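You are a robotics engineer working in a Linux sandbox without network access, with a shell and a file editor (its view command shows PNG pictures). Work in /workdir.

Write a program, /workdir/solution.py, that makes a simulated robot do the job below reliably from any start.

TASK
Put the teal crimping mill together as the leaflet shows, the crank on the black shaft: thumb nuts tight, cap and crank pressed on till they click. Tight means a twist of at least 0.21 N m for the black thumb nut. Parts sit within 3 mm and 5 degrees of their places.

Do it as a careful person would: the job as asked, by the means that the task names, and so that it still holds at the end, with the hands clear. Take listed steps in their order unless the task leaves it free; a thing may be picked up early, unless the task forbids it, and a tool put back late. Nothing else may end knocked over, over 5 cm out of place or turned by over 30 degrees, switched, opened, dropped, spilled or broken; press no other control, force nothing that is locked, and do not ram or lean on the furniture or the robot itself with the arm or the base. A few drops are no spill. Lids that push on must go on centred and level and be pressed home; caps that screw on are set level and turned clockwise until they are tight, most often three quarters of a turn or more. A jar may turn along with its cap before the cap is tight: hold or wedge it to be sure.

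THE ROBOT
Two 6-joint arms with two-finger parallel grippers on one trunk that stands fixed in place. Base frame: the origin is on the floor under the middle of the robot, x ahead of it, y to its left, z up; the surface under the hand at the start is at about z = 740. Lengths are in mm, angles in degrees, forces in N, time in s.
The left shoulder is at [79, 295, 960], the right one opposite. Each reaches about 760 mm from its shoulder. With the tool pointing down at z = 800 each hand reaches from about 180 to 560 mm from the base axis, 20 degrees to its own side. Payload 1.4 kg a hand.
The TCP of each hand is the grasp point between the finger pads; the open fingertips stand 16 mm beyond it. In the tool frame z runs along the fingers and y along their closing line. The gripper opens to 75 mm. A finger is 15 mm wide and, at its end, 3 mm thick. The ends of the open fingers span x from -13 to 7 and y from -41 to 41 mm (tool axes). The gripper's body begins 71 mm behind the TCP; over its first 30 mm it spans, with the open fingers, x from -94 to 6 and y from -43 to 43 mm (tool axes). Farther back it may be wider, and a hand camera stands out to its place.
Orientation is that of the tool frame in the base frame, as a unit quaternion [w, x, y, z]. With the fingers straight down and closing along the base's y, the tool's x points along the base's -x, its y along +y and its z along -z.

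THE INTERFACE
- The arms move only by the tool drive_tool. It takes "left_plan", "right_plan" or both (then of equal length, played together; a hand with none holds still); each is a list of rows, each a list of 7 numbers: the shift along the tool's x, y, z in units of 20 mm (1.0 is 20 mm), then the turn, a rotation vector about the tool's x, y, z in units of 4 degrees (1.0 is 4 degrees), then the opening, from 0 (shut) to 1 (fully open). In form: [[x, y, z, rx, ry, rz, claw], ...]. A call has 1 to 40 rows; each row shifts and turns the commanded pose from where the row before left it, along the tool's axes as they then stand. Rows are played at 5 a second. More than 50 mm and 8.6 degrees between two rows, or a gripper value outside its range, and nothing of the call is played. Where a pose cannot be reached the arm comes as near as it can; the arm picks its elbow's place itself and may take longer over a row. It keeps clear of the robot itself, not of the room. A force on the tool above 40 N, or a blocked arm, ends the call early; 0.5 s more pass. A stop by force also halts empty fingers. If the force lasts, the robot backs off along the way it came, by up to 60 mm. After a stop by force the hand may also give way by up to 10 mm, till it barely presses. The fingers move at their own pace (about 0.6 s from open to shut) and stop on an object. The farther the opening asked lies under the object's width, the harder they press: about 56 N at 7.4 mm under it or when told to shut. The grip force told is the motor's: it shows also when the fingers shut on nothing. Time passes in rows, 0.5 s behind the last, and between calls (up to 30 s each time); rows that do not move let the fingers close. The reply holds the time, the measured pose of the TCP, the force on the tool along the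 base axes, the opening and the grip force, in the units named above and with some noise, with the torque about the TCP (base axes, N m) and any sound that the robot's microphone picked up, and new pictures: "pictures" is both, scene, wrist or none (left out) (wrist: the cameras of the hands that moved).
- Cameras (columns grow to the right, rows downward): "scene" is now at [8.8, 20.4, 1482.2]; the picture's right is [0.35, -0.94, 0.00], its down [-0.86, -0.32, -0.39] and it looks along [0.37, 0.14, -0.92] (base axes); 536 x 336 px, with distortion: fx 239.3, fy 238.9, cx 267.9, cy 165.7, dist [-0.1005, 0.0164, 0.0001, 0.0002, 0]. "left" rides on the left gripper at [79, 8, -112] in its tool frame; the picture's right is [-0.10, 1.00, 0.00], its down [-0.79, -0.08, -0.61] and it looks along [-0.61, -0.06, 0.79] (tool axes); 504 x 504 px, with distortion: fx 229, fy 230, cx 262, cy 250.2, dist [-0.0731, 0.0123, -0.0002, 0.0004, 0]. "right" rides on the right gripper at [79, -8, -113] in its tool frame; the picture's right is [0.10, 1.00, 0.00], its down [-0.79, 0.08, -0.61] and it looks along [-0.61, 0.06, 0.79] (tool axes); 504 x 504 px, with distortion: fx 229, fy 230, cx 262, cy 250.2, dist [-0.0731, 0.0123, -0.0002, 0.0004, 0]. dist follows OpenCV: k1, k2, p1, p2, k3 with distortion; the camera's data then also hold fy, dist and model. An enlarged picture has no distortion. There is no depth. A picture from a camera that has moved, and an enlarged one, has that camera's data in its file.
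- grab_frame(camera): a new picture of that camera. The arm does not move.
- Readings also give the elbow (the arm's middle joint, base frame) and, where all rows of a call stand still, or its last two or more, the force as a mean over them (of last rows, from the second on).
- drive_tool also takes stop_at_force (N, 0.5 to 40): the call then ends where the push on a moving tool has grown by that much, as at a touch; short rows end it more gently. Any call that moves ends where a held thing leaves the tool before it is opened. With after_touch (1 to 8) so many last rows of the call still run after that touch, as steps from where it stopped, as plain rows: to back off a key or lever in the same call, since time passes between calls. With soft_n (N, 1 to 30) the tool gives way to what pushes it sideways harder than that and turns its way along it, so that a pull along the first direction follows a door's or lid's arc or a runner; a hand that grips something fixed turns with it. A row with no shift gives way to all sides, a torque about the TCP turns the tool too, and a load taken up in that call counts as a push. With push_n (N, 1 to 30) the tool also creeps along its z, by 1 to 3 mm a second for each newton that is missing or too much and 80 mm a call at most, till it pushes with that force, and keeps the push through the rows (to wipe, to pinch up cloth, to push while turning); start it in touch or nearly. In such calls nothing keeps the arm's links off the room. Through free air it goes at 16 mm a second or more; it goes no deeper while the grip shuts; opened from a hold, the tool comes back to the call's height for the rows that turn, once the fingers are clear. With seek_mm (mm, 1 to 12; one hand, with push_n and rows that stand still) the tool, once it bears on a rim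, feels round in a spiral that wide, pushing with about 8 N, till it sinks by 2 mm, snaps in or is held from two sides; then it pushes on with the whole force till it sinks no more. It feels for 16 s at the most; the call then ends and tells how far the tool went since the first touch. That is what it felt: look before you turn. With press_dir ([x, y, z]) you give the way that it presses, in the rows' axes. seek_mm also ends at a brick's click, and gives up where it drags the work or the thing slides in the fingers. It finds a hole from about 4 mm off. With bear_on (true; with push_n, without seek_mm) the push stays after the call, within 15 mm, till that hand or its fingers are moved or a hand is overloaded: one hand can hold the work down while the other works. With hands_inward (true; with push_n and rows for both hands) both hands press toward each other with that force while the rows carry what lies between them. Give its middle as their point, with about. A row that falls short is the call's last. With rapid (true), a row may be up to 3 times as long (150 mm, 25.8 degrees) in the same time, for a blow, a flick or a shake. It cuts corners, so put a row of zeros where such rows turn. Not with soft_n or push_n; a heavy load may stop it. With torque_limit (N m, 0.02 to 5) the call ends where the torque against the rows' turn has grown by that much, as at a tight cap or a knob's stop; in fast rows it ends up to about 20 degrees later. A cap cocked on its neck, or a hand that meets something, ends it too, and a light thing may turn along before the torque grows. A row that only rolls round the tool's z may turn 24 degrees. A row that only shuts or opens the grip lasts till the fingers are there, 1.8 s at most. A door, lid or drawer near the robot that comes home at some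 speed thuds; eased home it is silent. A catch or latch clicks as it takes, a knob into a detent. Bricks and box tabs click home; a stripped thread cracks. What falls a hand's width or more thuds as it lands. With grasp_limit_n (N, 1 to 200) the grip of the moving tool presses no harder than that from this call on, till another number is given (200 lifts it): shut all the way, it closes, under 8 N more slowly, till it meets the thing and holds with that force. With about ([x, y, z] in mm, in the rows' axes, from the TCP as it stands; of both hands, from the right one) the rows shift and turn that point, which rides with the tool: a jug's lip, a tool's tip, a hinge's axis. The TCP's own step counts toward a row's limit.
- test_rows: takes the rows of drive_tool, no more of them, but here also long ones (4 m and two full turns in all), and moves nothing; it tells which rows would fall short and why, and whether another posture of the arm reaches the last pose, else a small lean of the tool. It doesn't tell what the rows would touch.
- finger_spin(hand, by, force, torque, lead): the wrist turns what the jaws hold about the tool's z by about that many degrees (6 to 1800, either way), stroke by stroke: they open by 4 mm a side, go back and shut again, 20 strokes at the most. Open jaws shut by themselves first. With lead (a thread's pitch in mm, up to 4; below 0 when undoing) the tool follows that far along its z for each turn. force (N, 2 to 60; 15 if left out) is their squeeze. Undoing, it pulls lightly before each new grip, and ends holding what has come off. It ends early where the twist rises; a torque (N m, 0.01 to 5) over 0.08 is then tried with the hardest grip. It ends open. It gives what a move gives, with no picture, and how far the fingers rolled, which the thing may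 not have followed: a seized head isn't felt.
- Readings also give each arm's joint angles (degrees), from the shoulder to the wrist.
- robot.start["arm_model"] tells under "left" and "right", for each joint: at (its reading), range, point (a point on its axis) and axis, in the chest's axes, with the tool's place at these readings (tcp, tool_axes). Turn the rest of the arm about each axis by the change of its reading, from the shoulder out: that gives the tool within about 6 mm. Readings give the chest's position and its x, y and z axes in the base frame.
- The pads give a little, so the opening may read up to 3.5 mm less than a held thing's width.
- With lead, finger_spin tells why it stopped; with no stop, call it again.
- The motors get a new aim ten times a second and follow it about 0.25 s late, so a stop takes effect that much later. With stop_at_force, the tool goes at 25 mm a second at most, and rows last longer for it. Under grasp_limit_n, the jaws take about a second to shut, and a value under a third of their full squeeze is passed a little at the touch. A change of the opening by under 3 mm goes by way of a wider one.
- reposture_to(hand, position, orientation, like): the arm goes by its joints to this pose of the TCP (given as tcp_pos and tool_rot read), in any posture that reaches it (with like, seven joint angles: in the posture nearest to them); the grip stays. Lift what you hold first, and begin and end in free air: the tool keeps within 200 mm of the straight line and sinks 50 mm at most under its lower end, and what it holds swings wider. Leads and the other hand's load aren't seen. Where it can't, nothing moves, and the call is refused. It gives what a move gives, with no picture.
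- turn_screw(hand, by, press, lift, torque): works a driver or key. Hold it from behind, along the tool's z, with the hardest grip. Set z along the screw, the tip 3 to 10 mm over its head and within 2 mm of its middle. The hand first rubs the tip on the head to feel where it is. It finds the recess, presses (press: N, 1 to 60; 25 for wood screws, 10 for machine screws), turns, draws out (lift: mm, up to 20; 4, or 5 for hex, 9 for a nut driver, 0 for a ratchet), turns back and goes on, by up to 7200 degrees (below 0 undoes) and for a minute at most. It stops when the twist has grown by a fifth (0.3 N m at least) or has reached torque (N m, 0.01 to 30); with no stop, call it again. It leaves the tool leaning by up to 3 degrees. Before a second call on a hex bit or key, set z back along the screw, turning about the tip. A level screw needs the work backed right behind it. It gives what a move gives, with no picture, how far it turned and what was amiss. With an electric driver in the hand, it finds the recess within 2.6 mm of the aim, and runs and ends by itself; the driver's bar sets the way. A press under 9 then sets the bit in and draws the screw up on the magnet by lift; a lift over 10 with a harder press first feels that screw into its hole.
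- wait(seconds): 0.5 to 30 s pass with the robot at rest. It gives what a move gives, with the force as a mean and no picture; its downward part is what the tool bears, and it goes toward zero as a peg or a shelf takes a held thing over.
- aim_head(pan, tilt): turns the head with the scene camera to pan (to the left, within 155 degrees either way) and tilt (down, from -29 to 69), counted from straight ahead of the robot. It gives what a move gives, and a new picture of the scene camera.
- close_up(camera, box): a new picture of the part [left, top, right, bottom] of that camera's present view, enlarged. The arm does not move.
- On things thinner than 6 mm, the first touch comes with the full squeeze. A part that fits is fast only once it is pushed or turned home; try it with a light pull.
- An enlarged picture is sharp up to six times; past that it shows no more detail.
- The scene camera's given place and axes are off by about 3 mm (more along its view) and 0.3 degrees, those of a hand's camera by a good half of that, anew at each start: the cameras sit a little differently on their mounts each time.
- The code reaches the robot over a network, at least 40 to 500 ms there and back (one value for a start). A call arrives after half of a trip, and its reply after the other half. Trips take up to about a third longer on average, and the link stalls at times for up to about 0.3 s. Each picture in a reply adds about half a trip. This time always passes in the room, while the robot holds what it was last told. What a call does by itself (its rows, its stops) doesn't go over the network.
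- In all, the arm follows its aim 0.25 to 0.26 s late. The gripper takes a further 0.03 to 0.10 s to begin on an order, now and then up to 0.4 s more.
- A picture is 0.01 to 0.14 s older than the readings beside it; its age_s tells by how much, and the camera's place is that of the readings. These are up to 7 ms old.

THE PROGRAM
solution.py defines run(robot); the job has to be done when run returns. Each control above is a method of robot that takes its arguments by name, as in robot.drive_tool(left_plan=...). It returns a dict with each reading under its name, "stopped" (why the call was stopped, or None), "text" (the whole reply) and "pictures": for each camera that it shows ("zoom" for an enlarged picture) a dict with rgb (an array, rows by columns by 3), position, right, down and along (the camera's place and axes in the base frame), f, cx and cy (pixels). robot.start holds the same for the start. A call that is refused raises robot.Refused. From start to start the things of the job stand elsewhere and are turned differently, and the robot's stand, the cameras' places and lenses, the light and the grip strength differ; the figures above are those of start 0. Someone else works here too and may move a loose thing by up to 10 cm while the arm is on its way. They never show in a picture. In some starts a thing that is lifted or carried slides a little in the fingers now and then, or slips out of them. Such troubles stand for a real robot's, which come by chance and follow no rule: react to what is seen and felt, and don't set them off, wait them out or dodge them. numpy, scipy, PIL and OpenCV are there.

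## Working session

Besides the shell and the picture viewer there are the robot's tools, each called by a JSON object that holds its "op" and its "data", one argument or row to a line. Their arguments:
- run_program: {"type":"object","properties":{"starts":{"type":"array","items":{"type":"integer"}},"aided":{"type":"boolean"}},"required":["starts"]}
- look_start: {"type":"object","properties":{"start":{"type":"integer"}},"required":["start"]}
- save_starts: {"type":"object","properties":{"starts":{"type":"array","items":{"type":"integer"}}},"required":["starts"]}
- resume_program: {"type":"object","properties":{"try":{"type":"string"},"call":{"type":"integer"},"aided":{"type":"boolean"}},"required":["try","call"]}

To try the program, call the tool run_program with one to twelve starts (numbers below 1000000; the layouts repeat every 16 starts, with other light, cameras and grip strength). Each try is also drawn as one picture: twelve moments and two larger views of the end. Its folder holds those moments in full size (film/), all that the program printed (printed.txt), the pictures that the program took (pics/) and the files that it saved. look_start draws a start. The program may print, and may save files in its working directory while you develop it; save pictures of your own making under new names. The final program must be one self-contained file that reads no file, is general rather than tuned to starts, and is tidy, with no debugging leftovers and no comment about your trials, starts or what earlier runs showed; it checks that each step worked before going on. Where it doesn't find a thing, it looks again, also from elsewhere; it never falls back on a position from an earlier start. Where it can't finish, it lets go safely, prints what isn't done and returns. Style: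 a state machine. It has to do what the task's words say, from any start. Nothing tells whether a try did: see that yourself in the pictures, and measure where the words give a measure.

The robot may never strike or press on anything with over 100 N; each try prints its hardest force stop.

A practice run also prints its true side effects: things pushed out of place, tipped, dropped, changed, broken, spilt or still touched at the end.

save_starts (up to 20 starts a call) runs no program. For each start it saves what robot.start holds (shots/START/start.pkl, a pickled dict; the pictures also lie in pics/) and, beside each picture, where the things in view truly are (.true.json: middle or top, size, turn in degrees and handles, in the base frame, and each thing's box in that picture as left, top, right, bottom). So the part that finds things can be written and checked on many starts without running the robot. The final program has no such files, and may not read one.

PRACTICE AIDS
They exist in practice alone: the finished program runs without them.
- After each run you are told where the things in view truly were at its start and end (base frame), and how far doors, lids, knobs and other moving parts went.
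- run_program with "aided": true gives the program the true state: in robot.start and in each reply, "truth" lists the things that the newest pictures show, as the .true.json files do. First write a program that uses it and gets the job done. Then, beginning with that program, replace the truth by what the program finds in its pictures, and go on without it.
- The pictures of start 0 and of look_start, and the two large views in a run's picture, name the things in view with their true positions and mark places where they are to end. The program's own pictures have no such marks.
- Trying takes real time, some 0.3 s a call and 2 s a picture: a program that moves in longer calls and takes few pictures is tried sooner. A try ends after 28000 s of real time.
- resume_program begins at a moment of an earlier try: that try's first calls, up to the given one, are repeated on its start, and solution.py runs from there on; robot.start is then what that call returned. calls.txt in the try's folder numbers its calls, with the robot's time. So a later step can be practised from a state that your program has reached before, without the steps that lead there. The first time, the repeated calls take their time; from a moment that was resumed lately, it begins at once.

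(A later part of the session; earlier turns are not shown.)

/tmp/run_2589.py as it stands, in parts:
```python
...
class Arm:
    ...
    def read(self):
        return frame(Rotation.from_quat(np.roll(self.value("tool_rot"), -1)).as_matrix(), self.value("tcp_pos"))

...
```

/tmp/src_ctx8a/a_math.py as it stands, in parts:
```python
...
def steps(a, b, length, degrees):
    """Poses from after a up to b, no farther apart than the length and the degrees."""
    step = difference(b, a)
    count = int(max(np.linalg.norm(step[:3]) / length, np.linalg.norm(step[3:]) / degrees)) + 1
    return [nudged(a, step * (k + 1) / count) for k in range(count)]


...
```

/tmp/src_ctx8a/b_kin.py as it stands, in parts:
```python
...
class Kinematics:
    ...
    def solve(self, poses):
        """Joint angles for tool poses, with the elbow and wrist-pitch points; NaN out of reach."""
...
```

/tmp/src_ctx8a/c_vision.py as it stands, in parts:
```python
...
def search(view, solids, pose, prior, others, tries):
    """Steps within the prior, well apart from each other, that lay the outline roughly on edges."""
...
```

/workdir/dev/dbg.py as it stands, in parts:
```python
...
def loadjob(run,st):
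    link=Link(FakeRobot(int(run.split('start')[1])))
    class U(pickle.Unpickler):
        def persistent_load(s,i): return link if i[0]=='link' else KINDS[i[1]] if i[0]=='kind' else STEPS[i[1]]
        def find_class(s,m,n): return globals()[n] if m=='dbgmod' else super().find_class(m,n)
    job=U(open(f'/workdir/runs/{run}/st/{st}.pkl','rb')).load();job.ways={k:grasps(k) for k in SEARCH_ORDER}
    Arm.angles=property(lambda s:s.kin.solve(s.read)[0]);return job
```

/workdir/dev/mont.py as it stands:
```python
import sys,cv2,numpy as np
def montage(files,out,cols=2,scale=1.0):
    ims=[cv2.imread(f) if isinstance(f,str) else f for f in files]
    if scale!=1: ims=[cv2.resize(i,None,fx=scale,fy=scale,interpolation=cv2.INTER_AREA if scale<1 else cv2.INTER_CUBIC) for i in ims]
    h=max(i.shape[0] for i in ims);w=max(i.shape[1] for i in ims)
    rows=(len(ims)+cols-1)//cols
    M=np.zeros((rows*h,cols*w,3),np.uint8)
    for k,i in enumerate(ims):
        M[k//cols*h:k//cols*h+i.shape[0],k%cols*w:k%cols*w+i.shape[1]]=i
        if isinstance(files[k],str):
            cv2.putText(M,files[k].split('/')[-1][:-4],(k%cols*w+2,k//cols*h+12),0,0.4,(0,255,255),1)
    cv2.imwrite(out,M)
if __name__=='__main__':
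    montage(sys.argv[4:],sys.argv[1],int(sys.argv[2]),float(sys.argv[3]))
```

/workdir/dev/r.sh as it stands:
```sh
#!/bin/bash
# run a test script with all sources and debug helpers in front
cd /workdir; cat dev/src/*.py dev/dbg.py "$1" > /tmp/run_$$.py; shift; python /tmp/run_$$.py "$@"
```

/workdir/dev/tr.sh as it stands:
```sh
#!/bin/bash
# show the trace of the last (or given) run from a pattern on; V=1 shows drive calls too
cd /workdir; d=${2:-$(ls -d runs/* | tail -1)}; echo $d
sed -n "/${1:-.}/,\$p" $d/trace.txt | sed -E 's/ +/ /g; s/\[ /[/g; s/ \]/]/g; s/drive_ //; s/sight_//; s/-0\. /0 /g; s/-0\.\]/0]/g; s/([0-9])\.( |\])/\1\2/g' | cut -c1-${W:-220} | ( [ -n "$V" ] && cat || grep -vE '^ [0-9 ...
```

```bash
cd /workdir; cat > dev/ev.py <<'E'
"""compact story of the troubled steps of runs"""
import sys,re
for run in sys.argv[1:]:
    print('==',run);steps=[];key=None;state=None
    for l in open(f'/workdir/runs/{run}/trace.txt'):
        m=re.match(r'([a-z_]+) \[(\d+)\] t=\d+ (.*)',l)
        if m:
            state=m[1]
            if m[3]!=key: key=m[3];steps.append([key.replace('shafted roller ','').replace('brass ','').replace('thumb ','')+':'])
            if state in('approach','put_down','examine','search','shove','insert','press','swing','revisit','screw','tighten'): steps[-1].append(state[:3]+m[2])
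        elif l.startswith('  !!'): steps[-1].append('<'+re.sub(r'the |stopped in row \d+ \(\w+ hand\): |; the comm.*| hand was stopped','',l[5:].strip())[:34].replace('dropped on purpose','D')+'>')
        elif re.match(r' +[\d.]+ (left|right) (final|stage)',l): w=l.split();steps[-1].append(f'{w[1][0]}{w[4]}{">"*(w[2]=="stage")}{"R"*("rough" in l)}{"N"*("narrow" in l)}')
        elif state=='examine' and l.startswith('      likeness'): steps[-1].append('['+' '.join(l.split()[1:]).replace('0.','.')+']')
        elif state=='examine' and l.startswith('    truth'):
            w=re.search(r'\[(.*?)\] tilt (\d+)',l);p=[round(float(v)) for v in w[1].split(',')]
            if p[2]<800: steps[-1].append(f'T{w[2]}')
        elif 'Error' in l: steps[-1].append(l.strip())
    for s in steps:
        if any(w[0]=='<' for w in s): print(' '.join(s))
E
python dev/ev.py 033_start{4,5,6,7}
```

```text
== 033_start4
bush (left): l0 app15 <D> exa35 [.68/179 .68/179] l0 app39 ins53
nut (left): l0 app319 <D> exa339 [.60/40 .60/41] r0 app343 <D> exa367 [.09/89 .08/48] <thumb nut is not where it seemed t> exa377 [.11/39 .35/56] T41 T41 l12 l12 r22 app383 l0 l0 l0 l0 l48 r48 app400 <D> exa425 [.60/179 .60/178] l30 app429 ins440 scr453
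gear (left): l12 app529 <D> exa555 [.42/118 .43/117] r12 r12 app562 ins576
shaft cap (left): l12 app711 <D> exa738 [.46/90 .45/90] r60 l60 app743 l60 app747 <D> exa768 [.44/90 .44/91] l60 app772 <D> exa793 [.58/90 .61/93] r90> l90> app800 put808 exa822 [.45/90 .45/90] T89 r60 l60 app829 ins842
crank (right): exa869 [.48/90 .48/93] r90> app873 put882 l60 app898 <D> exa919 [.57/90 .56/91] l75 app923 <D> exa945 [.48/90 .54/85] r75 app949 <D> exa976 [.33/90 .34/83] r75 app980 <something holds up right hand> exa997 [.47/90 .48/91] T106 r75 app1001 <right: out of reach> put1015 r60 app1032 ins1046 pre1065
== 033_start5
bush (left): l38 app15 <D> exa38 [.45/91 .60/99] l12 app42 <D> exa64 [.72/90 .74/88] l90> app68 put75 exa90 [.34/64 .33/82] T90 T65 exa92 [.59/90 .36/70] T90 T65 l25> app96 put104 <left: held thing left tool> exa123 [.70/90 .69/89] T90 T90 exa125 [.55/90 .58/85] T90 T90 l90> app129 put136 exa157 [.73/63 .73/62] T65 T90 exa159 [.54/90 .53/88] T65 T90 l38 app163 <D> exa192 [.67/179 .68/178] exa195 [.35/90 .37/59] l90> app199 l90> app204 put211 exa226 [.57/90 .56/91] T180 T90 l90> app230 put237 exa251 [.36/64 .35/63] T180 T65 l60> app255 l38 app259 ins270
nut (left): l0 app548 <something holds up left hand> put563 exa577 [.63/0 .64/1] T0 T0 l0 app581 <D> exa602 [.62/0 .62/1] l0 app606 <D> exa628 [.26/179 .20/177] l44 r44 app634 ins645 scr661
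nut (right): r135> app672 sho682 <no hand can take thumb nut from wh> exa693 [] <thumb nut is not where it seemed t> exa705 [.25/180 .25/166] T90 r150> r150> r150> app714 <thumb nut is not where it seemed t> exa728 [.18/2 .10/170] <thumb nut is not where it seemed t> exa740 [.27/179 .28/3] T90 sho743 <no hand can take thumb nut from wh> exa753 [] <thumb nut is not where it seemed t> <SKIPPED>
gear (left): exa766 [.48/1 .50/3] l12 app770 <left: held thing left tool> exa789 [.50/118 .57/109] T0 T0 l32 app794 ins807
shaft cap (left): exa876 [.53/0 .54/2] l12 app882 <D> exa908 [.61/1 .60/1] l12 app913 <left: out of reach> put924 exa939 [.57/1 .48/7] T0 l12 l12 app946 <left: out of reach> put965 exa981 [.60/0 .58/3] T0 l12 l12 l12 l12 app991 ins1009
crank (right): exa1037 [.51/89 .48/86] r90 r75 l75 app1045 <D> exa1072 [.46/151 .47/151] r150>R app1077 put1084 exa1099 [.62/90 .61/91] T90 r90 r90 l90 app1106 ins1121 pre1140 swi1159
== 033_start6
bush (left): l0 app15 <D> exa36 [.65/64 .65/64] l38 app40 <D> exa62 [.31/64 .34/96] l25 app66 <D> exa89 [.72/64 .71/63] l38 app93 l90> app97 put104 <left: held thing left tool> exa117 [.72/89 .72/87] T90 T65 l90> app121 put128 exa144 [.62/64 .65/62] T65 T65 r25 app157 ins171
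bush (right): r90> app198 put208 exa222 [.59/63 .59/65] T0 T65 r44 app226 <fingers missed brass bush> exa244 [.67/90 .68/89] T0 T90 r90> app248 put258 exa274 [.59/64 .62/66] T0 T65 l38 app278 ins292
silver (left): l90> app319 l60 l70 app326 <left: held thing left tool> exa346 [.39/90 .40/90] T90 l68 app350 ins362
bridge bar: r32 app434 <bridge bar is not seen in fingers> exa453 [.44/0 .44/1] T0 r32 app457 ins468
nut (left): l0 app500 <D> exa531 [.06/90 .04/97] <thumb nut is not where it seemed t> sea556 exa559 [.41/1 .28/171] T0 T90 r22 l22 app569 <D> exa597 [.53/89 .38/34] l75 l75 app603 <D> exa631 [.57/90 .57/90] l60 app636 ins647 scr662
nut (right): exa678 [.21/90 .30/89] sho680 <no hand can take thumb nut from wh> exa697 <something holds up left hand> exa715 <something holds up left hand> exa733 <something holds up left hand> exa751 <something holds up left hand> exa769 [.18/39 .19/37] <thumb nut is not where it seemed t> exa788 <something holds up left hand> <SKIPPED>
gear (left): l12 app801 <D> exa825 [.48/118 .47/119] r12 r12 r12 app832 <gear is not where it seemed to be> exa844 [.49/1 .49/1] T118 T0 r12 app848 ins860
shaft cap (left): l12 app960 <D> exa983 <something holds up right hand> exa995 [.53/1 .54/1] T0 r12 app1001 <D> exa1023 [.33/180 .35/180] r150> app1028 put1041 exa1057 [.44/90 .50/95] T90 l60 app1061 ins1075
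crank (right): exa1105 [.53/89 .53/90] l90> app1110 put1117 l90 app1135 <crank is not seen in fingers> exa1152 [.57/90 .58/90] T90 l60 app1157 <D> exa1180 [.50/89 .54/82] l60 app1186 <D> exa1207 [.53/90 .53/90] l75 app1211 <something holds up left hand> exa1227 [.45/89 .46/86] T90 l60 app1231 <something holds up left hand> exa1247 [.39/90 .39/88] T90 l75 app1251 <something holds up left hand> exa1267 [.34/90 .33/94] T90 l60 app1271 <something holds up left hand> exa1287 [.48/89 .51/87] T90 l75 app1291 <something holds up left hand> exa1309 [.38/90 .40/81] T90 l75 app1313 <something holds up left hand> exa1332 [.44/89 .44/87] T90 l60 app1337 <something holds up left hand>
== 033_start7
bush (left): l0 app15 <D> exa38 [.66/65 .67/64] l0 app42 <D> exa64 [.30/64 .33/77] l90> app69 put77 exa91 [.68/63 .68/64] T65 T65 exa93 [.51/64 .54/65] T65 T65 l44 app97 <D> exa117 [.59/180 .62/180] l90> app121 put131 exa146 [.69/64 .68/64] T65 T180 l44 app150 ins161
nut (left): r0 app433 <D> exa453 [.53/180 .54/178] l12 app457 ins468 scr479
nut (right): l135> app489 put496 exa511 [.58/90 .58/90] T90 l60 app515 <left: held thing left tool> exa537 [.57/1 .56/3] T0 r0 app543 ins555 scr569
gear (left): r12 app579 <D> exa600 [.39/118 .39/117] r12 app604 ins616
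gear (right): r135> app642 put651 exa666 [.20/116 .56/97] T118 r60 app671 r90> app681 r60 app686 r75> app695 r60 app701 <right arm does not reach there> exa715 [.21/117 .54/96] T118 r60 app720 <something holds up right hand> exa736 [.22/117 .64/94] T118 r60 app741 r90> app750 r60 app755 r75> app764 r60 app770 <right arm does not reach there> exa784 [.23/117 .60/101] T118 sho787 <something holds up right hand> <SKIPPED>
shaft cap (left): l12 app804 <D> exa834 [.38/179 .41/167] r150> l135> app841 <shaft cap is not where it seemed t> exa854 [.41/180 .45/166] T180 l150> app860 <shaft cap is not where it seemed t> exa875 [.36/179 .39/167] T180 l135> r135> app882 put889 exa904 [.41/90 .34/1] T88 r60 app909 ins921
crank (right): exa949 [.44/89 .44/90] r60 r75 l90 app956 <D> exa977 [.41/90 .41/89] l90 app982 <D> exa1005 [.45/90 .46/90] l75 app1009 <D> sea1045 <a crank is not found> sea1085 <a crank is not found> sea1125 <a crank is not found> sea1171 <a crank is not found> sea1212 <a crank is not found> sea1254 <a crank is not found> sea1292 <a crank is not found>
```

```bash
cd /workdir; t(){ V=1 W=${W:-175} dev/tr.sh "$2" runs/033_start$1 | grep -v "aim\|best_fit\|found\|^runs" | sed -n "$3p"; echo --; }; t 5 'put_down .104' 1,8; t 6 'put_down .104' 1,8; t 5 'approach .548' 9,26; t 5 'approach .913' 14,22
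```

```text
put_down [104] t=257 brass bush (left)
 105 l n26 F [1.1 0.2 -1] w 0.0 stopped in row 18 (left hand): the held thing left the tool; the commanded pose is now the measured one
 106 l n9 F [-0.3 -0.3 0.7] w 0.0
 !! the left hand was stopped: stopped in row 18 (left hand): the held thing left the tool; the commanded pose is now the measured one
recover [106] t=265 brass bush (left)
 107 wait r n0 {'seconds': 0.5} F [1.1 0.6 0.2] w 75.0
 108 l n1 F [0.1 -0.5 -0.1] w 10.5
survey [108] t=267 brass bush (left)
--
put_down [104] t=258 brass bush (left)
 105 l n27 F [1.3 -0.4 0.2] w 0.0 stopped in row 10 (left hand): the held thing left the tool; the commanded pose is now the measured one
 106 l n7 F [-2 1.3 0.8] w 0.0
 residual [-2.6 0.4 -1.9 0.2 0.3 -0.6] sag [0.1 0 -0.5 0.1 0.1 0]
 !! the left hand was stopped: stopped in row 10 (left hand): the held thing left the tool; the commanded pose is now the measured one
recover [106] t=264 brass bush (left)
 107 wait r n0 {'seconds': 0.5} F [0.4 -0.9 0.8] w 74.6
 108 l n1 F [0.9 0.3 0] w 10.0
--
 553_1 known_matches sup 0.62 n120 d [-0.1 0.1 0.9 0 0.1 0]
 553_2 known_matches sup 0.30 n148 d [0.7 0.8 -0.9 0.1 -0.2 0]
 likeness 0.61/0 0.29/180
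 554 l n3 F [-1.4 1 1] w 44.0
 555 l n4 F [-0.3 0 -0.1] w 44.0
 556 l n1 F [0.7 -0.6 0.5] w 44.0
 = off target [-138.7 -156.7 -94.7 0 0.1 0]
 truth [342.0, -2.0, 748.0] tilt 0 yaw -5.0 z [740.0, 756.0] believed [339.5 -4 748.3]
grasp [556] t=1089 thumb nut (left)
 557 l n1 {'grasp_limit_n': 200} F [0.6 -0.6 0.4] w 26.6
 558 l n6 F [0 0.7 0] w 26.6
 559_1 grip sup 0.69 n96 d [0.9 0.8 0.7 0 0 0]
 559_2 grip sup 0.69 n96 d [0.8 0.8 0.8 0 0.3 0]
 = off target [-139.1 -154.3 -63.9 0.4 0.6 0] grip [-0.9 -0.2 -2 0.3 -0.2 0]
 truth [341.0, -1.0, 777.0] tilt 0 yaw -4.0 z [769.0, 785.0] believed [339.2 -1.7 779.1]
carry [559] t=1092 thumb nut (left)
 560 l n16 F [-1.3 0.7 1.5] w 26.6
 561 l n1 F [-0.3 -0.9 0.8] w 26.6 the left forearm leant on something, up to 10 N
--
 920 l n6 F [0.2 -0.3 -1] w 14.6
 921_1 grip sup 0.81 n26 d [0.2 0 0.6 0 0 0]
 921_2 grip sup 0.80 n26 d [0.2 0 0.7 0.4 0 0]
 = off target [-103.6 97.6 -80.8 0.2 -0.1 0] grip [0.3 -0.2 -0.9 0.3 0.2 -0.1]
 truth [375.0, 201.0, 776.0] tilt 0 yaw -103.0 z [769.0, 783.0] believed [374.4 201.3 777]
carry [921] t=1860 shaft cap (left)
 922 l n40 F [0.6 0.6 -0.7] w 14.6 left hand out of reach, approached as far as the arm can: row 39 (row 39: the arm would meet the robot's body; short by 4.0 mm and 2.0 degre
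 923 l n8 F [0.5 -0.2 -0.6] w 14.6
 residual [-0.2 3.6 -4.2 -0.2 0.6 0.1] sag [0.1 -0.6 -0.6 1.4 -0.2 0.9]
--
```

```bash
cd /workdir; grep -h -o "the [a-z]* [a-z ]* leant on[^;]*\|would meet the robot's body\|touched[^;]*\|bump[^;]*" runs/03[0-3]_*/trace.txt | sed -E 's/[0-9]+ N.*//' | sort | uniq -c; grep -n "leant" runs/03[0-3]_*/trace.txt | sed -E 's/ +/ /g' | cut -c1-150; t(){ V=1 W=${W:-215} dev/tr.sh "$2" runs/033_start$1 | grep -v "aim\|best_fit\|found\|^runs" | sed -n "$3p"; echo --; };  t 5 'carry .559' 1,8; t 6 'examine .697' 1,6;  t 6 'approach .1231' 1,14; t 6 'examine .983' 1,6
```

```text
      6 the left forearm leant on something, up to 
     11 would meet the robot's body
runs/033_start5/trace.txt:1236: 561 drive_ l n1 F [-0.3 -0.9 0.8] w 26.6 the left forearm leant on something, up to 10 N
runs/033_start5/trace.txt:1238: 562 drive_ l n8 F [ 0.2 0.4 -0.1] w 26.6 the left forearm leant on something, up to 10 N
runs/033_start7/trace.txt:459: 198 drive_ l n6 F [-0.5 0.3 0.6] w 20.0 the left forearm leant on something, up to 9 N
runs/033_start7/trace.txt:461: 199 drive_ l n8 F [-0.4 0.7 4. ] w 20.0 the left forearm leant on something, up to 9 N
runs/033_start7/trace.txt:462: 200 drive_ l n1 F [-0.3 0.6 1.8] w 20.0 the left forearm leant on something, up to 9 N
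runs/033_start7/trace.txt:463: 201 drive_ l n1 F [ 0.2 -0.2 1. ] w 31.9 the left forearm leant on something, up to 4 N
carry [559] t=1092 thumb nut (left)
 560 l n16 F [-1.3 0.7 1.5] w 26.6
 561 l n1 F [-0.3 -0.9 0.8] w 26.6 the left forearm leant on something, up to 10 N
 residual [-0.3 0.7 -6.4 0.4 0.4 0.1] sag [-0.4 0.9 -0.1 -0.3 -0.4 0.1]
 562 l n8 F [0.2 0.4 -0.1] w 26.6 the left forearm leant on something, up to 10 N
 residual [-0.3 0.2 3 0.7 -0.5 0] sag [-0.1 -0.5 0 0.4 0.3 0.4]
 !! something holds up the left hand
recover [562] t=1100 thumb nut (left)
--
examine [697] t=1442 thumb nut (right)
 698 l n25 F [-0.3 -2.2 3.3] w 74.6
 residual [-2.2 -3.9 -2.6 -0.9 0.3 0] sag [0.3 0.9 -0.6 0.5 -0.2 0]
 699 l n1 F [0 -0.9 4.4] w 74.6
 residual [-1.3 -3 -2.6 -0.6 0.2 0] sag [0.3 1 -0.4 0.5 -0.4 0]
 700 l n8 F [1 1.9 0.3] w 74.6
--
approach [1231] t=2529 crank (right)
 1232 l n10 F [0 -0.9 0.9] w 34.4
 1233_1 known_matches sup 0.45 n95 d [0.7 0.7 0.2 0.3 -0.1 0.5]
 likeness 0.26/90
 1234 l n3 F [-2.8 4 8.4] w 34.7
 residual [-1.2 -5.3 -10.8 -0.1 -0.1 -1.2] sag [0.4 1 -0.1 -0.7 -0.7 -0.2]
 1235 l n7 F [-3.7 8 17.7] w 34.5
 residual [-1.4 -10.9 -21.6 -0.4 -0.3 -2] sag [1.2 3 0.1 -2.9 -0.9 -0.6]
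 1236 l n4 F [-3.5 7.8 23] w 34.7
 residual [-5 -2.3 -21 0.2 0.1 -1] sag [1.6 4.5 1 -5 -0.9 -1]
 !! something holds up the left hand
recover [1236] t=2548 crank (right)
 1237 wait r n0 {'seconds': 0.5} F [-1.2 -0.3 1.2] w 25.7
 1238 l n7 F [3.2 0 -1.5] w 34.6
--
examine [983] t=2030 shaft cap (left)
 984 r n24 F [2.5 1.6 0.6] w 74.6
 residual [3.1 -0.5 3.2 -0.1 -0.4 0.5] sag [-0.2 0.5 -1.5 0.9 -0.3 -0.3]
 985 r n1 F [-1.5 -0.4 -0.4] w 74.6
 residual [2.5 0.8 3.3 0.4 -0.7 -0.3] sag [-0.3 0.2 -1.5 0.7 -0.4 -0.2]
 986 r n8 F [2.8 1.1 -0.2] w 74.6
--
```

```bash
cd /workdir; ls runs/033_start6/film | head -20 | tr '\n' ' '; cat > /tmp/t6.py <<'E'
np.set_printoptions(precision=0,suppress=True,linewidth=200)
for run,st,i in (('033_start5','562_recover',0),('033_start7','201_let',0),('033_start6','1233_x',0)):
    try: job=loadjob(run,st)
    except Exception as e: continue
    a=job.arms[i];q,el,kn=a.kin.solve(a.read);print(run,a.read[:3,3],'q',q,'elbow',el,'knuckle',kn,a.kin.low,a.kin.high)
E
dev/r.sh /tmp/t6.py; ls runs/033_start7/st | grep -E "^(19|20)[0-9]_" | tr '\n' ' '; grep -n -B12 "198 drive" runs/033_start7/trace.txt | grep -E "^[0-9]+-[a-z]|stage|final" | cut -c1-150;  grep -A2 "^plan .1227\|^plan .123[01]" runs/033_start6/trace.txt | grep final; python dev/mont.py /tmp/m.png 2 1 runs/033_start6/ov/1233_1_known_matches.jpg $(ls runs/033_start6/film/* | tail -1)
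```

```text
00_0s.png 01_246s.png 02_535s.png 03_1037s.png 04_1423s.png 05_1539s.png 06_1659s.png 07_1917s.png 08_2257s.png 09_2562s.png 10_2644s.png 11_2781s.png 033_start5 [308.  25. 815.] q [28. 42. 99. 49. 58. 74.] elbow [ 233.  206. 1156.] knuckle [ 409.  111. 1002.] [-148.  -88.    2.  -88.    2. -118.] [173. 118. 175.  88. 178. 118.]
193_grasp.pkl 196_put_down.pkl 202_survey.pkl 450-grasp [193] t=440 brass bush (right)
457-put_down [196] t=443 brass bush (right)
```

View /tmp/m.png

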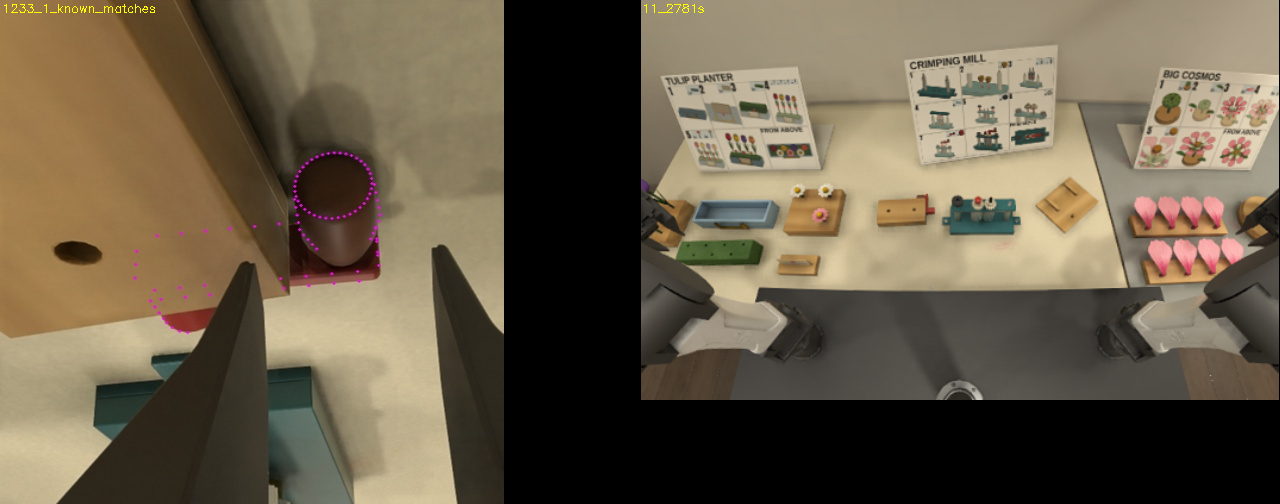

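```bash
cd /workdir; wc -l dev/src/*.py; cat dev/mk.sh dev/dbgmk.sh
```

```text
    97 dev/src/a_math.py
    67 dev/src/b_kin.py
   394 dev/src/c_vision.py
   125 dev/src/d_parts.py
   157 dev/src/e_survey.py
   291 dev/src/f_arm.py
   315 dev/src/g_plan.py
   795 dev/src/h_job.py
  2241 total
#!/bin/bash
# build solution.py from the sources plus the given extra files
cd /workdir; cat dev/src/*.py "$@" > solution.py; python -c "import solution"
#!/bin/bash
# usage: [STOP=n] dbgmk.sh [state-pickle] [experiment.py]  -> traced solution.py
cd /workdir; python - "$@" <<'P'
import sys,re,glob,os
src=''.join(open(f).read() for f in sorted(glob.glob('dev/src/*.py')))
assert src.count('state = state()')==1
src=src.replace('state = state()','state = _traced(self, state)')
res=repr('/workdir/'+sys.argv[1]) if len(sys.argv)>1 and sys.argv[1]!='-' else None
open('solution.py','w').write(src+f'\nRESUME={res}\nSTOP={os.environ.get("STOP",99)}\n'+(open(sys.argv[2]).read() if len(sys.argv)>2 else '')+open('dev/trace.py').read())
P
python -m py_compile solution.py
```

```bash
cd /workdir; cat dev/src/a_math.py dev/src/b_kin.py dev/src/d_parts.py
```

```text
"""Assemble the teal crimping mill with two arms, guided by the head and hand cameras."""
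import collections
import itertools
import math

import cv2
import numpy as np
from scipy.spatial.transform import Rotation

# ---------------------------------------------------------------- geometry

BENCH = 740.0
UP = np.array([0.0, 0.0, 1.0])


def unit(v):
    v = np.asarray(v, float)
    return v / (np.linalg.norm(v, axis=-1, keepdims=True) + 1e-12)


def frame(rot=None, pos=(0, 0, 0)):
    pose = np.eye(4)
    if rot is not None:
        pose[:3, :3] = rot
    pose[:3, 3] = pos
    return pose


def shift(x=0.0, y=0.0, z=0.0):
    return frame(None, (x, y, z))


def rotation(vec):
    """Rotation matrix of a rotation vector given in degrees."""
    return cv2.Rodrigues(np.radians(np.asarray(vec, float)))[0]


def turn(x=0.0, y=0.0, z=0.0):
    return frame(rotation((x, y, z)))


def rotvec(rot):
    return Rotation.from_matrix(rot[:3, :3]).as_rotvec(degrees=True)


def inverse(pose):
    return frame(pose[:3, :3].T, -pose[:3, :3].T @ pose[:3, 3])


def apply(pose, points):
    return np.asarray(points, float) @ pose[:3, :3].T + pose[:3, 3]


def nudged(pose, step):
    """The pose shifted by step[:3] and turned about its own origin by step[3:], in the outer axes."""
    return frame(rotation(step[3:6]) @ pose[:3, :3], pose[:3, 3] + step[:3])


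def difference(a, b):
    """The step that takes pose b to pose a."""
    return np.r_[a[:3, 3] - b[:3, 3], rotvec(a[:3, :3] @ b[:3, :3].T)]


def steps(a, b, length, degrees):
    """Poses from after a up to b, no farther apart than the length and the degrees."""
    step = difference(b, a)
    count = int(max(np.linalg.norm(step[:3]) / length, np.linalg.norm(step[3:]) / degrees)) + 1
    return [nudged(a, step * (k + 1) / count) for k in range(count)]


def in_line(eye, points, height):
    """Where the lines from an eye through points come to a height."""
    return eye + (points - eye) * (height - eye[2]) / (points[..., 2:] - eye[2])


def nearest_rotation(matrix):
    u, _, v = np.linalg.svd(matrix)
    return u @ v


def angle(a, b):
    return math.degrees(math.acos(np.clip(unit(a) @ unit(b), -1, 1)))


def heading(vec):
    return math.degrees(math.atan2(vec[1], vec[0]))


def wrap(degrees):
    return (degrees + 180) % 360 - 180


def tool_pose(pos, yaw=0.0, tilt=0.0):
    """Fingers down, leaning by tilt toward the heading yaw, with the closing line level."""
    return shift(*pos) @ turn(z=yaw) @ turn(y=180 - tilt)


# -------------------------------------------------------------- kinematics

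class Kinematics:
    """Closed-form model of one arm: swing, shoulder, elbow, wrist pitch, wrist yaw, roll."""

    JOINTS = [0, 1, 3, 4, 5, 6]
    STRAIGHT = np.array([0, 0, 90, 0, 90, 0.0])

    def __init__(self, model, chest):
        self.points = apply(chest, np.array(model["point"])[self.JOINTS])
        self.axes = unit(np.array(model["axis"])[self.JOINTS]) @ chest[:3, :3].T
        self.at = np.array(model["at"])[self.JOINTS]
        self.tool = chest @ frame(nearest_rotation(np.array(model["tool_axes"]).T), model["tcp"])
        self.low, self.high = np.array(model["range"])[self.JOINTS].T
        tool, axes, points = self.chain(self.STRAIGHT)
        self.side = -np.sign(axes[0][2])
        self.base = np.r_[points[0][:2], points[1][2]]
        self.offset = points[1][0] - points[0][0]
        self.upper = points[2][2] - points[1][2]
        self.fore = (points[3] - points[2])[[0, 2]]
        self.link = points[4][0] - points[3][0]
        self.wrist = apply(inverse(tool), [points[4][0], points[5][1], points[5][2]])

    def chain(self, q):
        """Tool pose, joint axes and a point on each axis."""
        rot, pos, axes, points = np.eye(3), np.zeros(3), [], []
        for point, axis, change in zip(self.points, self.axes, q - self.at):
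            axes.append(rot @ axis)
            points.append(rot @ point + pos)
            step = rotation(axis * change)
            pos = pos + rot @ (point - step @ point)
            rot = rot @ step
        return frame(rot, pos) @ self.tool, np.array(axes), np.array(points)

    def forward(self, q):
        return self.chain(q)[0]

    def solve(self, poses):
        """Joint angles for tool poses, with the elbow and wrist-pitch points; NaN out of reach."""
        x, z = poses[..., :3, 0], poses[..., :3, 2]
        wrist = poses[..., :3, :3] @ self.wrist + poses[..., :3, 3] - self.base
        swing = np.arctan2(wrist[..., 1], wrist[..., 0])
        out = np.stack([np.cos(swing), np.sin(swing), 0 * swing], -1)
        across = np.cross(UP, out)
        pitch = np.arctan2(-z[..., 2], (z * out).sum(-1))
        yaw = np.arcsin(np.clip((z * across).sum(-1), -1, 1))
        normal = np.sin(pitch)[..., None] * out + np.cos(pitch)[..., None] * UP
        roll = np.arctan2((np.cross(-normal, x) * z).sum(-1), -(normal * x).sum(-1))
        r = np.hypot(wrist[..., 0], wrist[..., 1]) - self.offset - self.link * np.cos(pitch)
        h = wrist[..., 2] + self.link * np.sin(pitch)
        span, fore = np.hypot(r, h), np.hypot(*self.fore)
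        with np.errstate(invalid="ignore"):
            lean = np.arctan2(r, h) - np.arccos((span ** 2 + self.upper ** 2 - fore ** 2) / (2 * span * self.upper))
        er, eh = self.upper * np.sin(lean), self.upper * np.cos(lean)
        dip = np.arctan2(eh - h, r - er) + math.atan2(self.fore[1], self.fore[0])
        q = np.stack([-self.side * swing, lean, dip - lean, pitch - dip, self.side * yaw, -self.side * roll], -1)
        elbow = self.base + out * (er + self.offset)[..., None] + UP * eh[..., None]
        knuckle = self.base + out * (r + self.offset)[..., None] + UP * h[..., None]
        return np.degrees(q) + self.STRAIGHT, elbow, knuckle

    def margin(self, q):
        """Degrees left to the nearest end of a joint or to the stretched elbow."""
        room = np.minimum(q - self.low, self.high - q)
        room[..., 2] = np.minimum(room[..., 2], (q[..., 2] - 22) / 2)
        return np.nan_to_num(room.min(-1), nan=-99)


# ------------------------------------------------------------------- parts

ROLLER_Y, POST_Y = 15.0, 64.0
BASE_TOP, POST_TOP, STUD_TOP, BRIDGE_TOP, BUSH_SEAT = 16.0, 87.0, 107.0, 95.0, 8.0


class Kind:
    """A kind of part: its solids, its symmetry about z, and how it may rest.

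    It can be put down in any of its stages; it only falls into an odd rest; a holder keeps it upright over the bench.
    Let go in a tipped pose, it topples away from lying upside down.
    """

    def __init__(self, name, paint, solids, stages, symmetry=0, radius=10.0, holder=0.0, odd=(), tipped=()):
        self.name, self.paint, self.solids, self.symmetry, self.radius = name, paint, solids, symmetry, radius
        eyes = [np.array([x, y, 500.0]) for x, y in ((500, 0), (0, 500))]
        self.points = np.vstack([solid.edges(eye)[:, :3] for solid in solids for eye in eyes])
        self.middle = self.mark = (self.points.min(0) + self.points.max(0)) / 2
        self.size = np.linalg.norm(self.points - self.middle, axis=1).max()
        self.small = bool(self.size < 25)
        self.balls = np.array([(*solid.at, z, radius) for solid in solids if isinstance(solid, Drum)
                               for radius in [max(solid.radii)] if solid.high - solid.low > 2 * radius
                               for z in np.arange(solid.high - 0.6 * radius, solid.low, -radius)]).reshape(-1, 4)
        self.stages, odd, self.tipped = ([self.resting(turn(*rest)) for rest in rests] for rests in (stages, odd, tipped))
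        self.rests = [shift(z=holder)] * bool(holder) + self.stages + odd
        self.laid_out = self.rests[:2 if symmetry == 360 else 1]

    def resting(self, pose):
        """The pose shifted to lie on the plane z = 0 with its middle over the origin."""
        return shift(*-apply(pose, self.middle)[:2], -apply(pose, self.points)[:, 2].min()) @ pose

    def lowest(self, pose):
        return apply(pose, self.points)[:, 2].min()

    def squared(self, pose):
        """A round part's pose, spun about its axis so that its x axis is level."""
        if self.symmetry or abs(pose[2, 2]) > 0.95:
            return pose
        return pose @ turn(z=-math.degrees(math.atan2(pose[2, 0], pose[2, 1])))

    def twins(self, pose):
        """The poses that this one is easily mistaken for: a round part end for end."""
        if self.symmetry or not self.small and abs(pose[2, 2]) > 0.5:
            return []
        pivot = apply(pose, self.middle if self.small else (0, 0, 48))
        return [shift(*pivot) @ turn(*((180, 0, 0) if abs(pose[2, 2]) > 0.9 else (0, 0, 180))) @ shift(*-pivot) @ pose]

    def yaws(self, rest, step):
        """The turns about the vertical that make this rest look different."""
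        period = self.symmetry if abs(rest[2, 2]) > 0.99 else 360
        return np.arange(0, max(period, 1), step)


def bored(paint, radius, height, at=(0, 0)):
    return [Bore(paint, radius, height, at), Bore(paint, radius, 0, at, facing=-1)]


def roller(paint, length):
    return [Drum("grey", 14.25, 18, 78.2, slack=0.5), Drum(paint, 2.65, 0, 2, top=4, rims=(True, False)),
            Drum(paint, 4, 2, 18, rims=(False, False)), Drum(paint, 4, 78.2, length - 2, rims=(False, False)),
            Drum(paint, 4, length - 2, length, top=2.65, rims=(False, True))]


UPRIGHT, FLIPPED, LYING, KEELED = (0, 0, 0), (180, 0, 0), (90, 0, 0), (105, 0, 0)
MILL = Kind("base", "teal", [
    Block("teal", (-40.1, -85, 0.1), (40.1, 85, 15.8), trim=3), Block("teal", (-12.3, -105.5, 0), (12.3, 105.5, 2.7)),
    *(solid for side in (-1, 1) for solid in (
        Bore("teal", 7.45, BASE_TOP, (0, side * ROLLER_Y)), Drum("grey", 8.94, BASE_TOP, POST_TOP, (0, side * POST_Y)),
        Drum("grey", 3.9, POST_TOP, STUD_TOP - 1.5, (0, side * POST_Y), rims=(True, False)),
        Drum("grey", 3.9, STUD_TOP - 1.5, STUD_TOP, (0, side * POST_Y), top=2.95, rims=(False, True))))], [UPRIGHT], 180, 45)
BUSH = Kind("brass bush", "brass", [
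    Drum("brass", 11, 8, 17.45), Drum("brass", 11, 17.45, 18, top=10.45, rims=(False, True)),
    Drum("brass", 7.1, 0, 8, rims=(True, False)), *bored("brass", 4.3, 18)],
    [UPRIGHT, FLIPPED, LYING, (64, 0, 0)], tipped=[KEELED])
SILVER = Kind("silver shafted roller", "grey", roller("grey", 111.7), [LYING], radius=16)
BLACK = Kind("black shafted roller", "black", roller("black", 121), [LYING], radius=9, holder=8)
BLACK.mark = np.array([0, 0, 100.0])
BRIDGE = Kind("bridge bar", "teal", [
    Block("teal", (-16, -78.6, 0.1), (16, 78.6, 8), trim=3.5),
    *(rim for y in (-POST_Y, -ROLLER_Y, ROLLER_Y, POST_Y) for rim in bored("teal", 4.66, 8, (0, y)))],
    [UPRIGHT], 180, 45, holder=18)
NUT = Kind("thumb nut", "black", [
    Drum("black", 13.6, 5.15, 16, slack=0.6), Drum("colourless", 7.7, 0, 5.15, rims=(True, False)),
    Bore("black", 4.37, 16), Bore("grey", 4.37, 0, facing=-1)], [UPRIGHT, FLIPPED, LYING], radius=13, odd=[(40, 0, 0)], tipped=[KEELED])
GEAR = Kind("gear", "grey", [
    Drum("grey", 14.7, 0, 6, slack=0.9), Drum("grey", 8.96, 6, 15.52), *bored("grey", 4.37, 15.92)],
    [UPRIGHT, FLIPPED, (118, 0, 0)], radius=13, tipped=[(45, 0, 0)])
CAP = Kind("shaft cap", "red", [
    Drum("red", 7.97, 0.25, 11.2), Drum("red", 7.97, 11.2, 12.85, top=6, rims=(False, False)),
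    Bore("red", 4.3, 0, facing=-1)], [UPRIGHT, FLIPPED, LYING], radius=8, tipped=[KEELED])
CRANK = Kind("crank", "red", [
    Drum("red", 9, 0, 18, rims=(True, False)), Block("red", (-8, -7.7, 18), (52, 7.7, 23), trim=2, slack=0.4),
    Drum("brown", 6.1, 23, 33, (44, 0), top=9, rims=(False, False), slack=0.3),
    Drum("brown", 9.1, 33, 48, (44, 0), top=8.3, rims=(False, True), slack=0.5), Bore("red", 4.3, 0, facing=-1)],
    [LYING, (-90, 0, 0)], 360, 22, odd=[(0, 22.7, 0), (0, 209.6, 0)], tipped=[KEELED, (-105, 0, 0)])


class Part:
    """One part and where it is believed to be.

    It is seen if the last survey showed it, and propped if it lies on something else than the bench or the mill.
    While its way of lying is only a guess from afar, glimpsed_from holds the place of that camera.
    """

    def __init__(self, kind):
        self.kind, self.pose, self.glimpsed_from = kind, None, None
        self.mounted = self.seen = self.propped = False

    @property
    def overturned(self):
        return self.pose[2, 2] < -0.2

    def doubt_pose(self):
        if self.pose is not None and self.glimpsed_from is None:
            self.glimpsed_from = self.middle + 700 * UP

    @property
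    def body(self):
        return self.kind.solids, self.pose

    @property
    def middle(self):
        return apply(self.pose, self.kind.middle)
```

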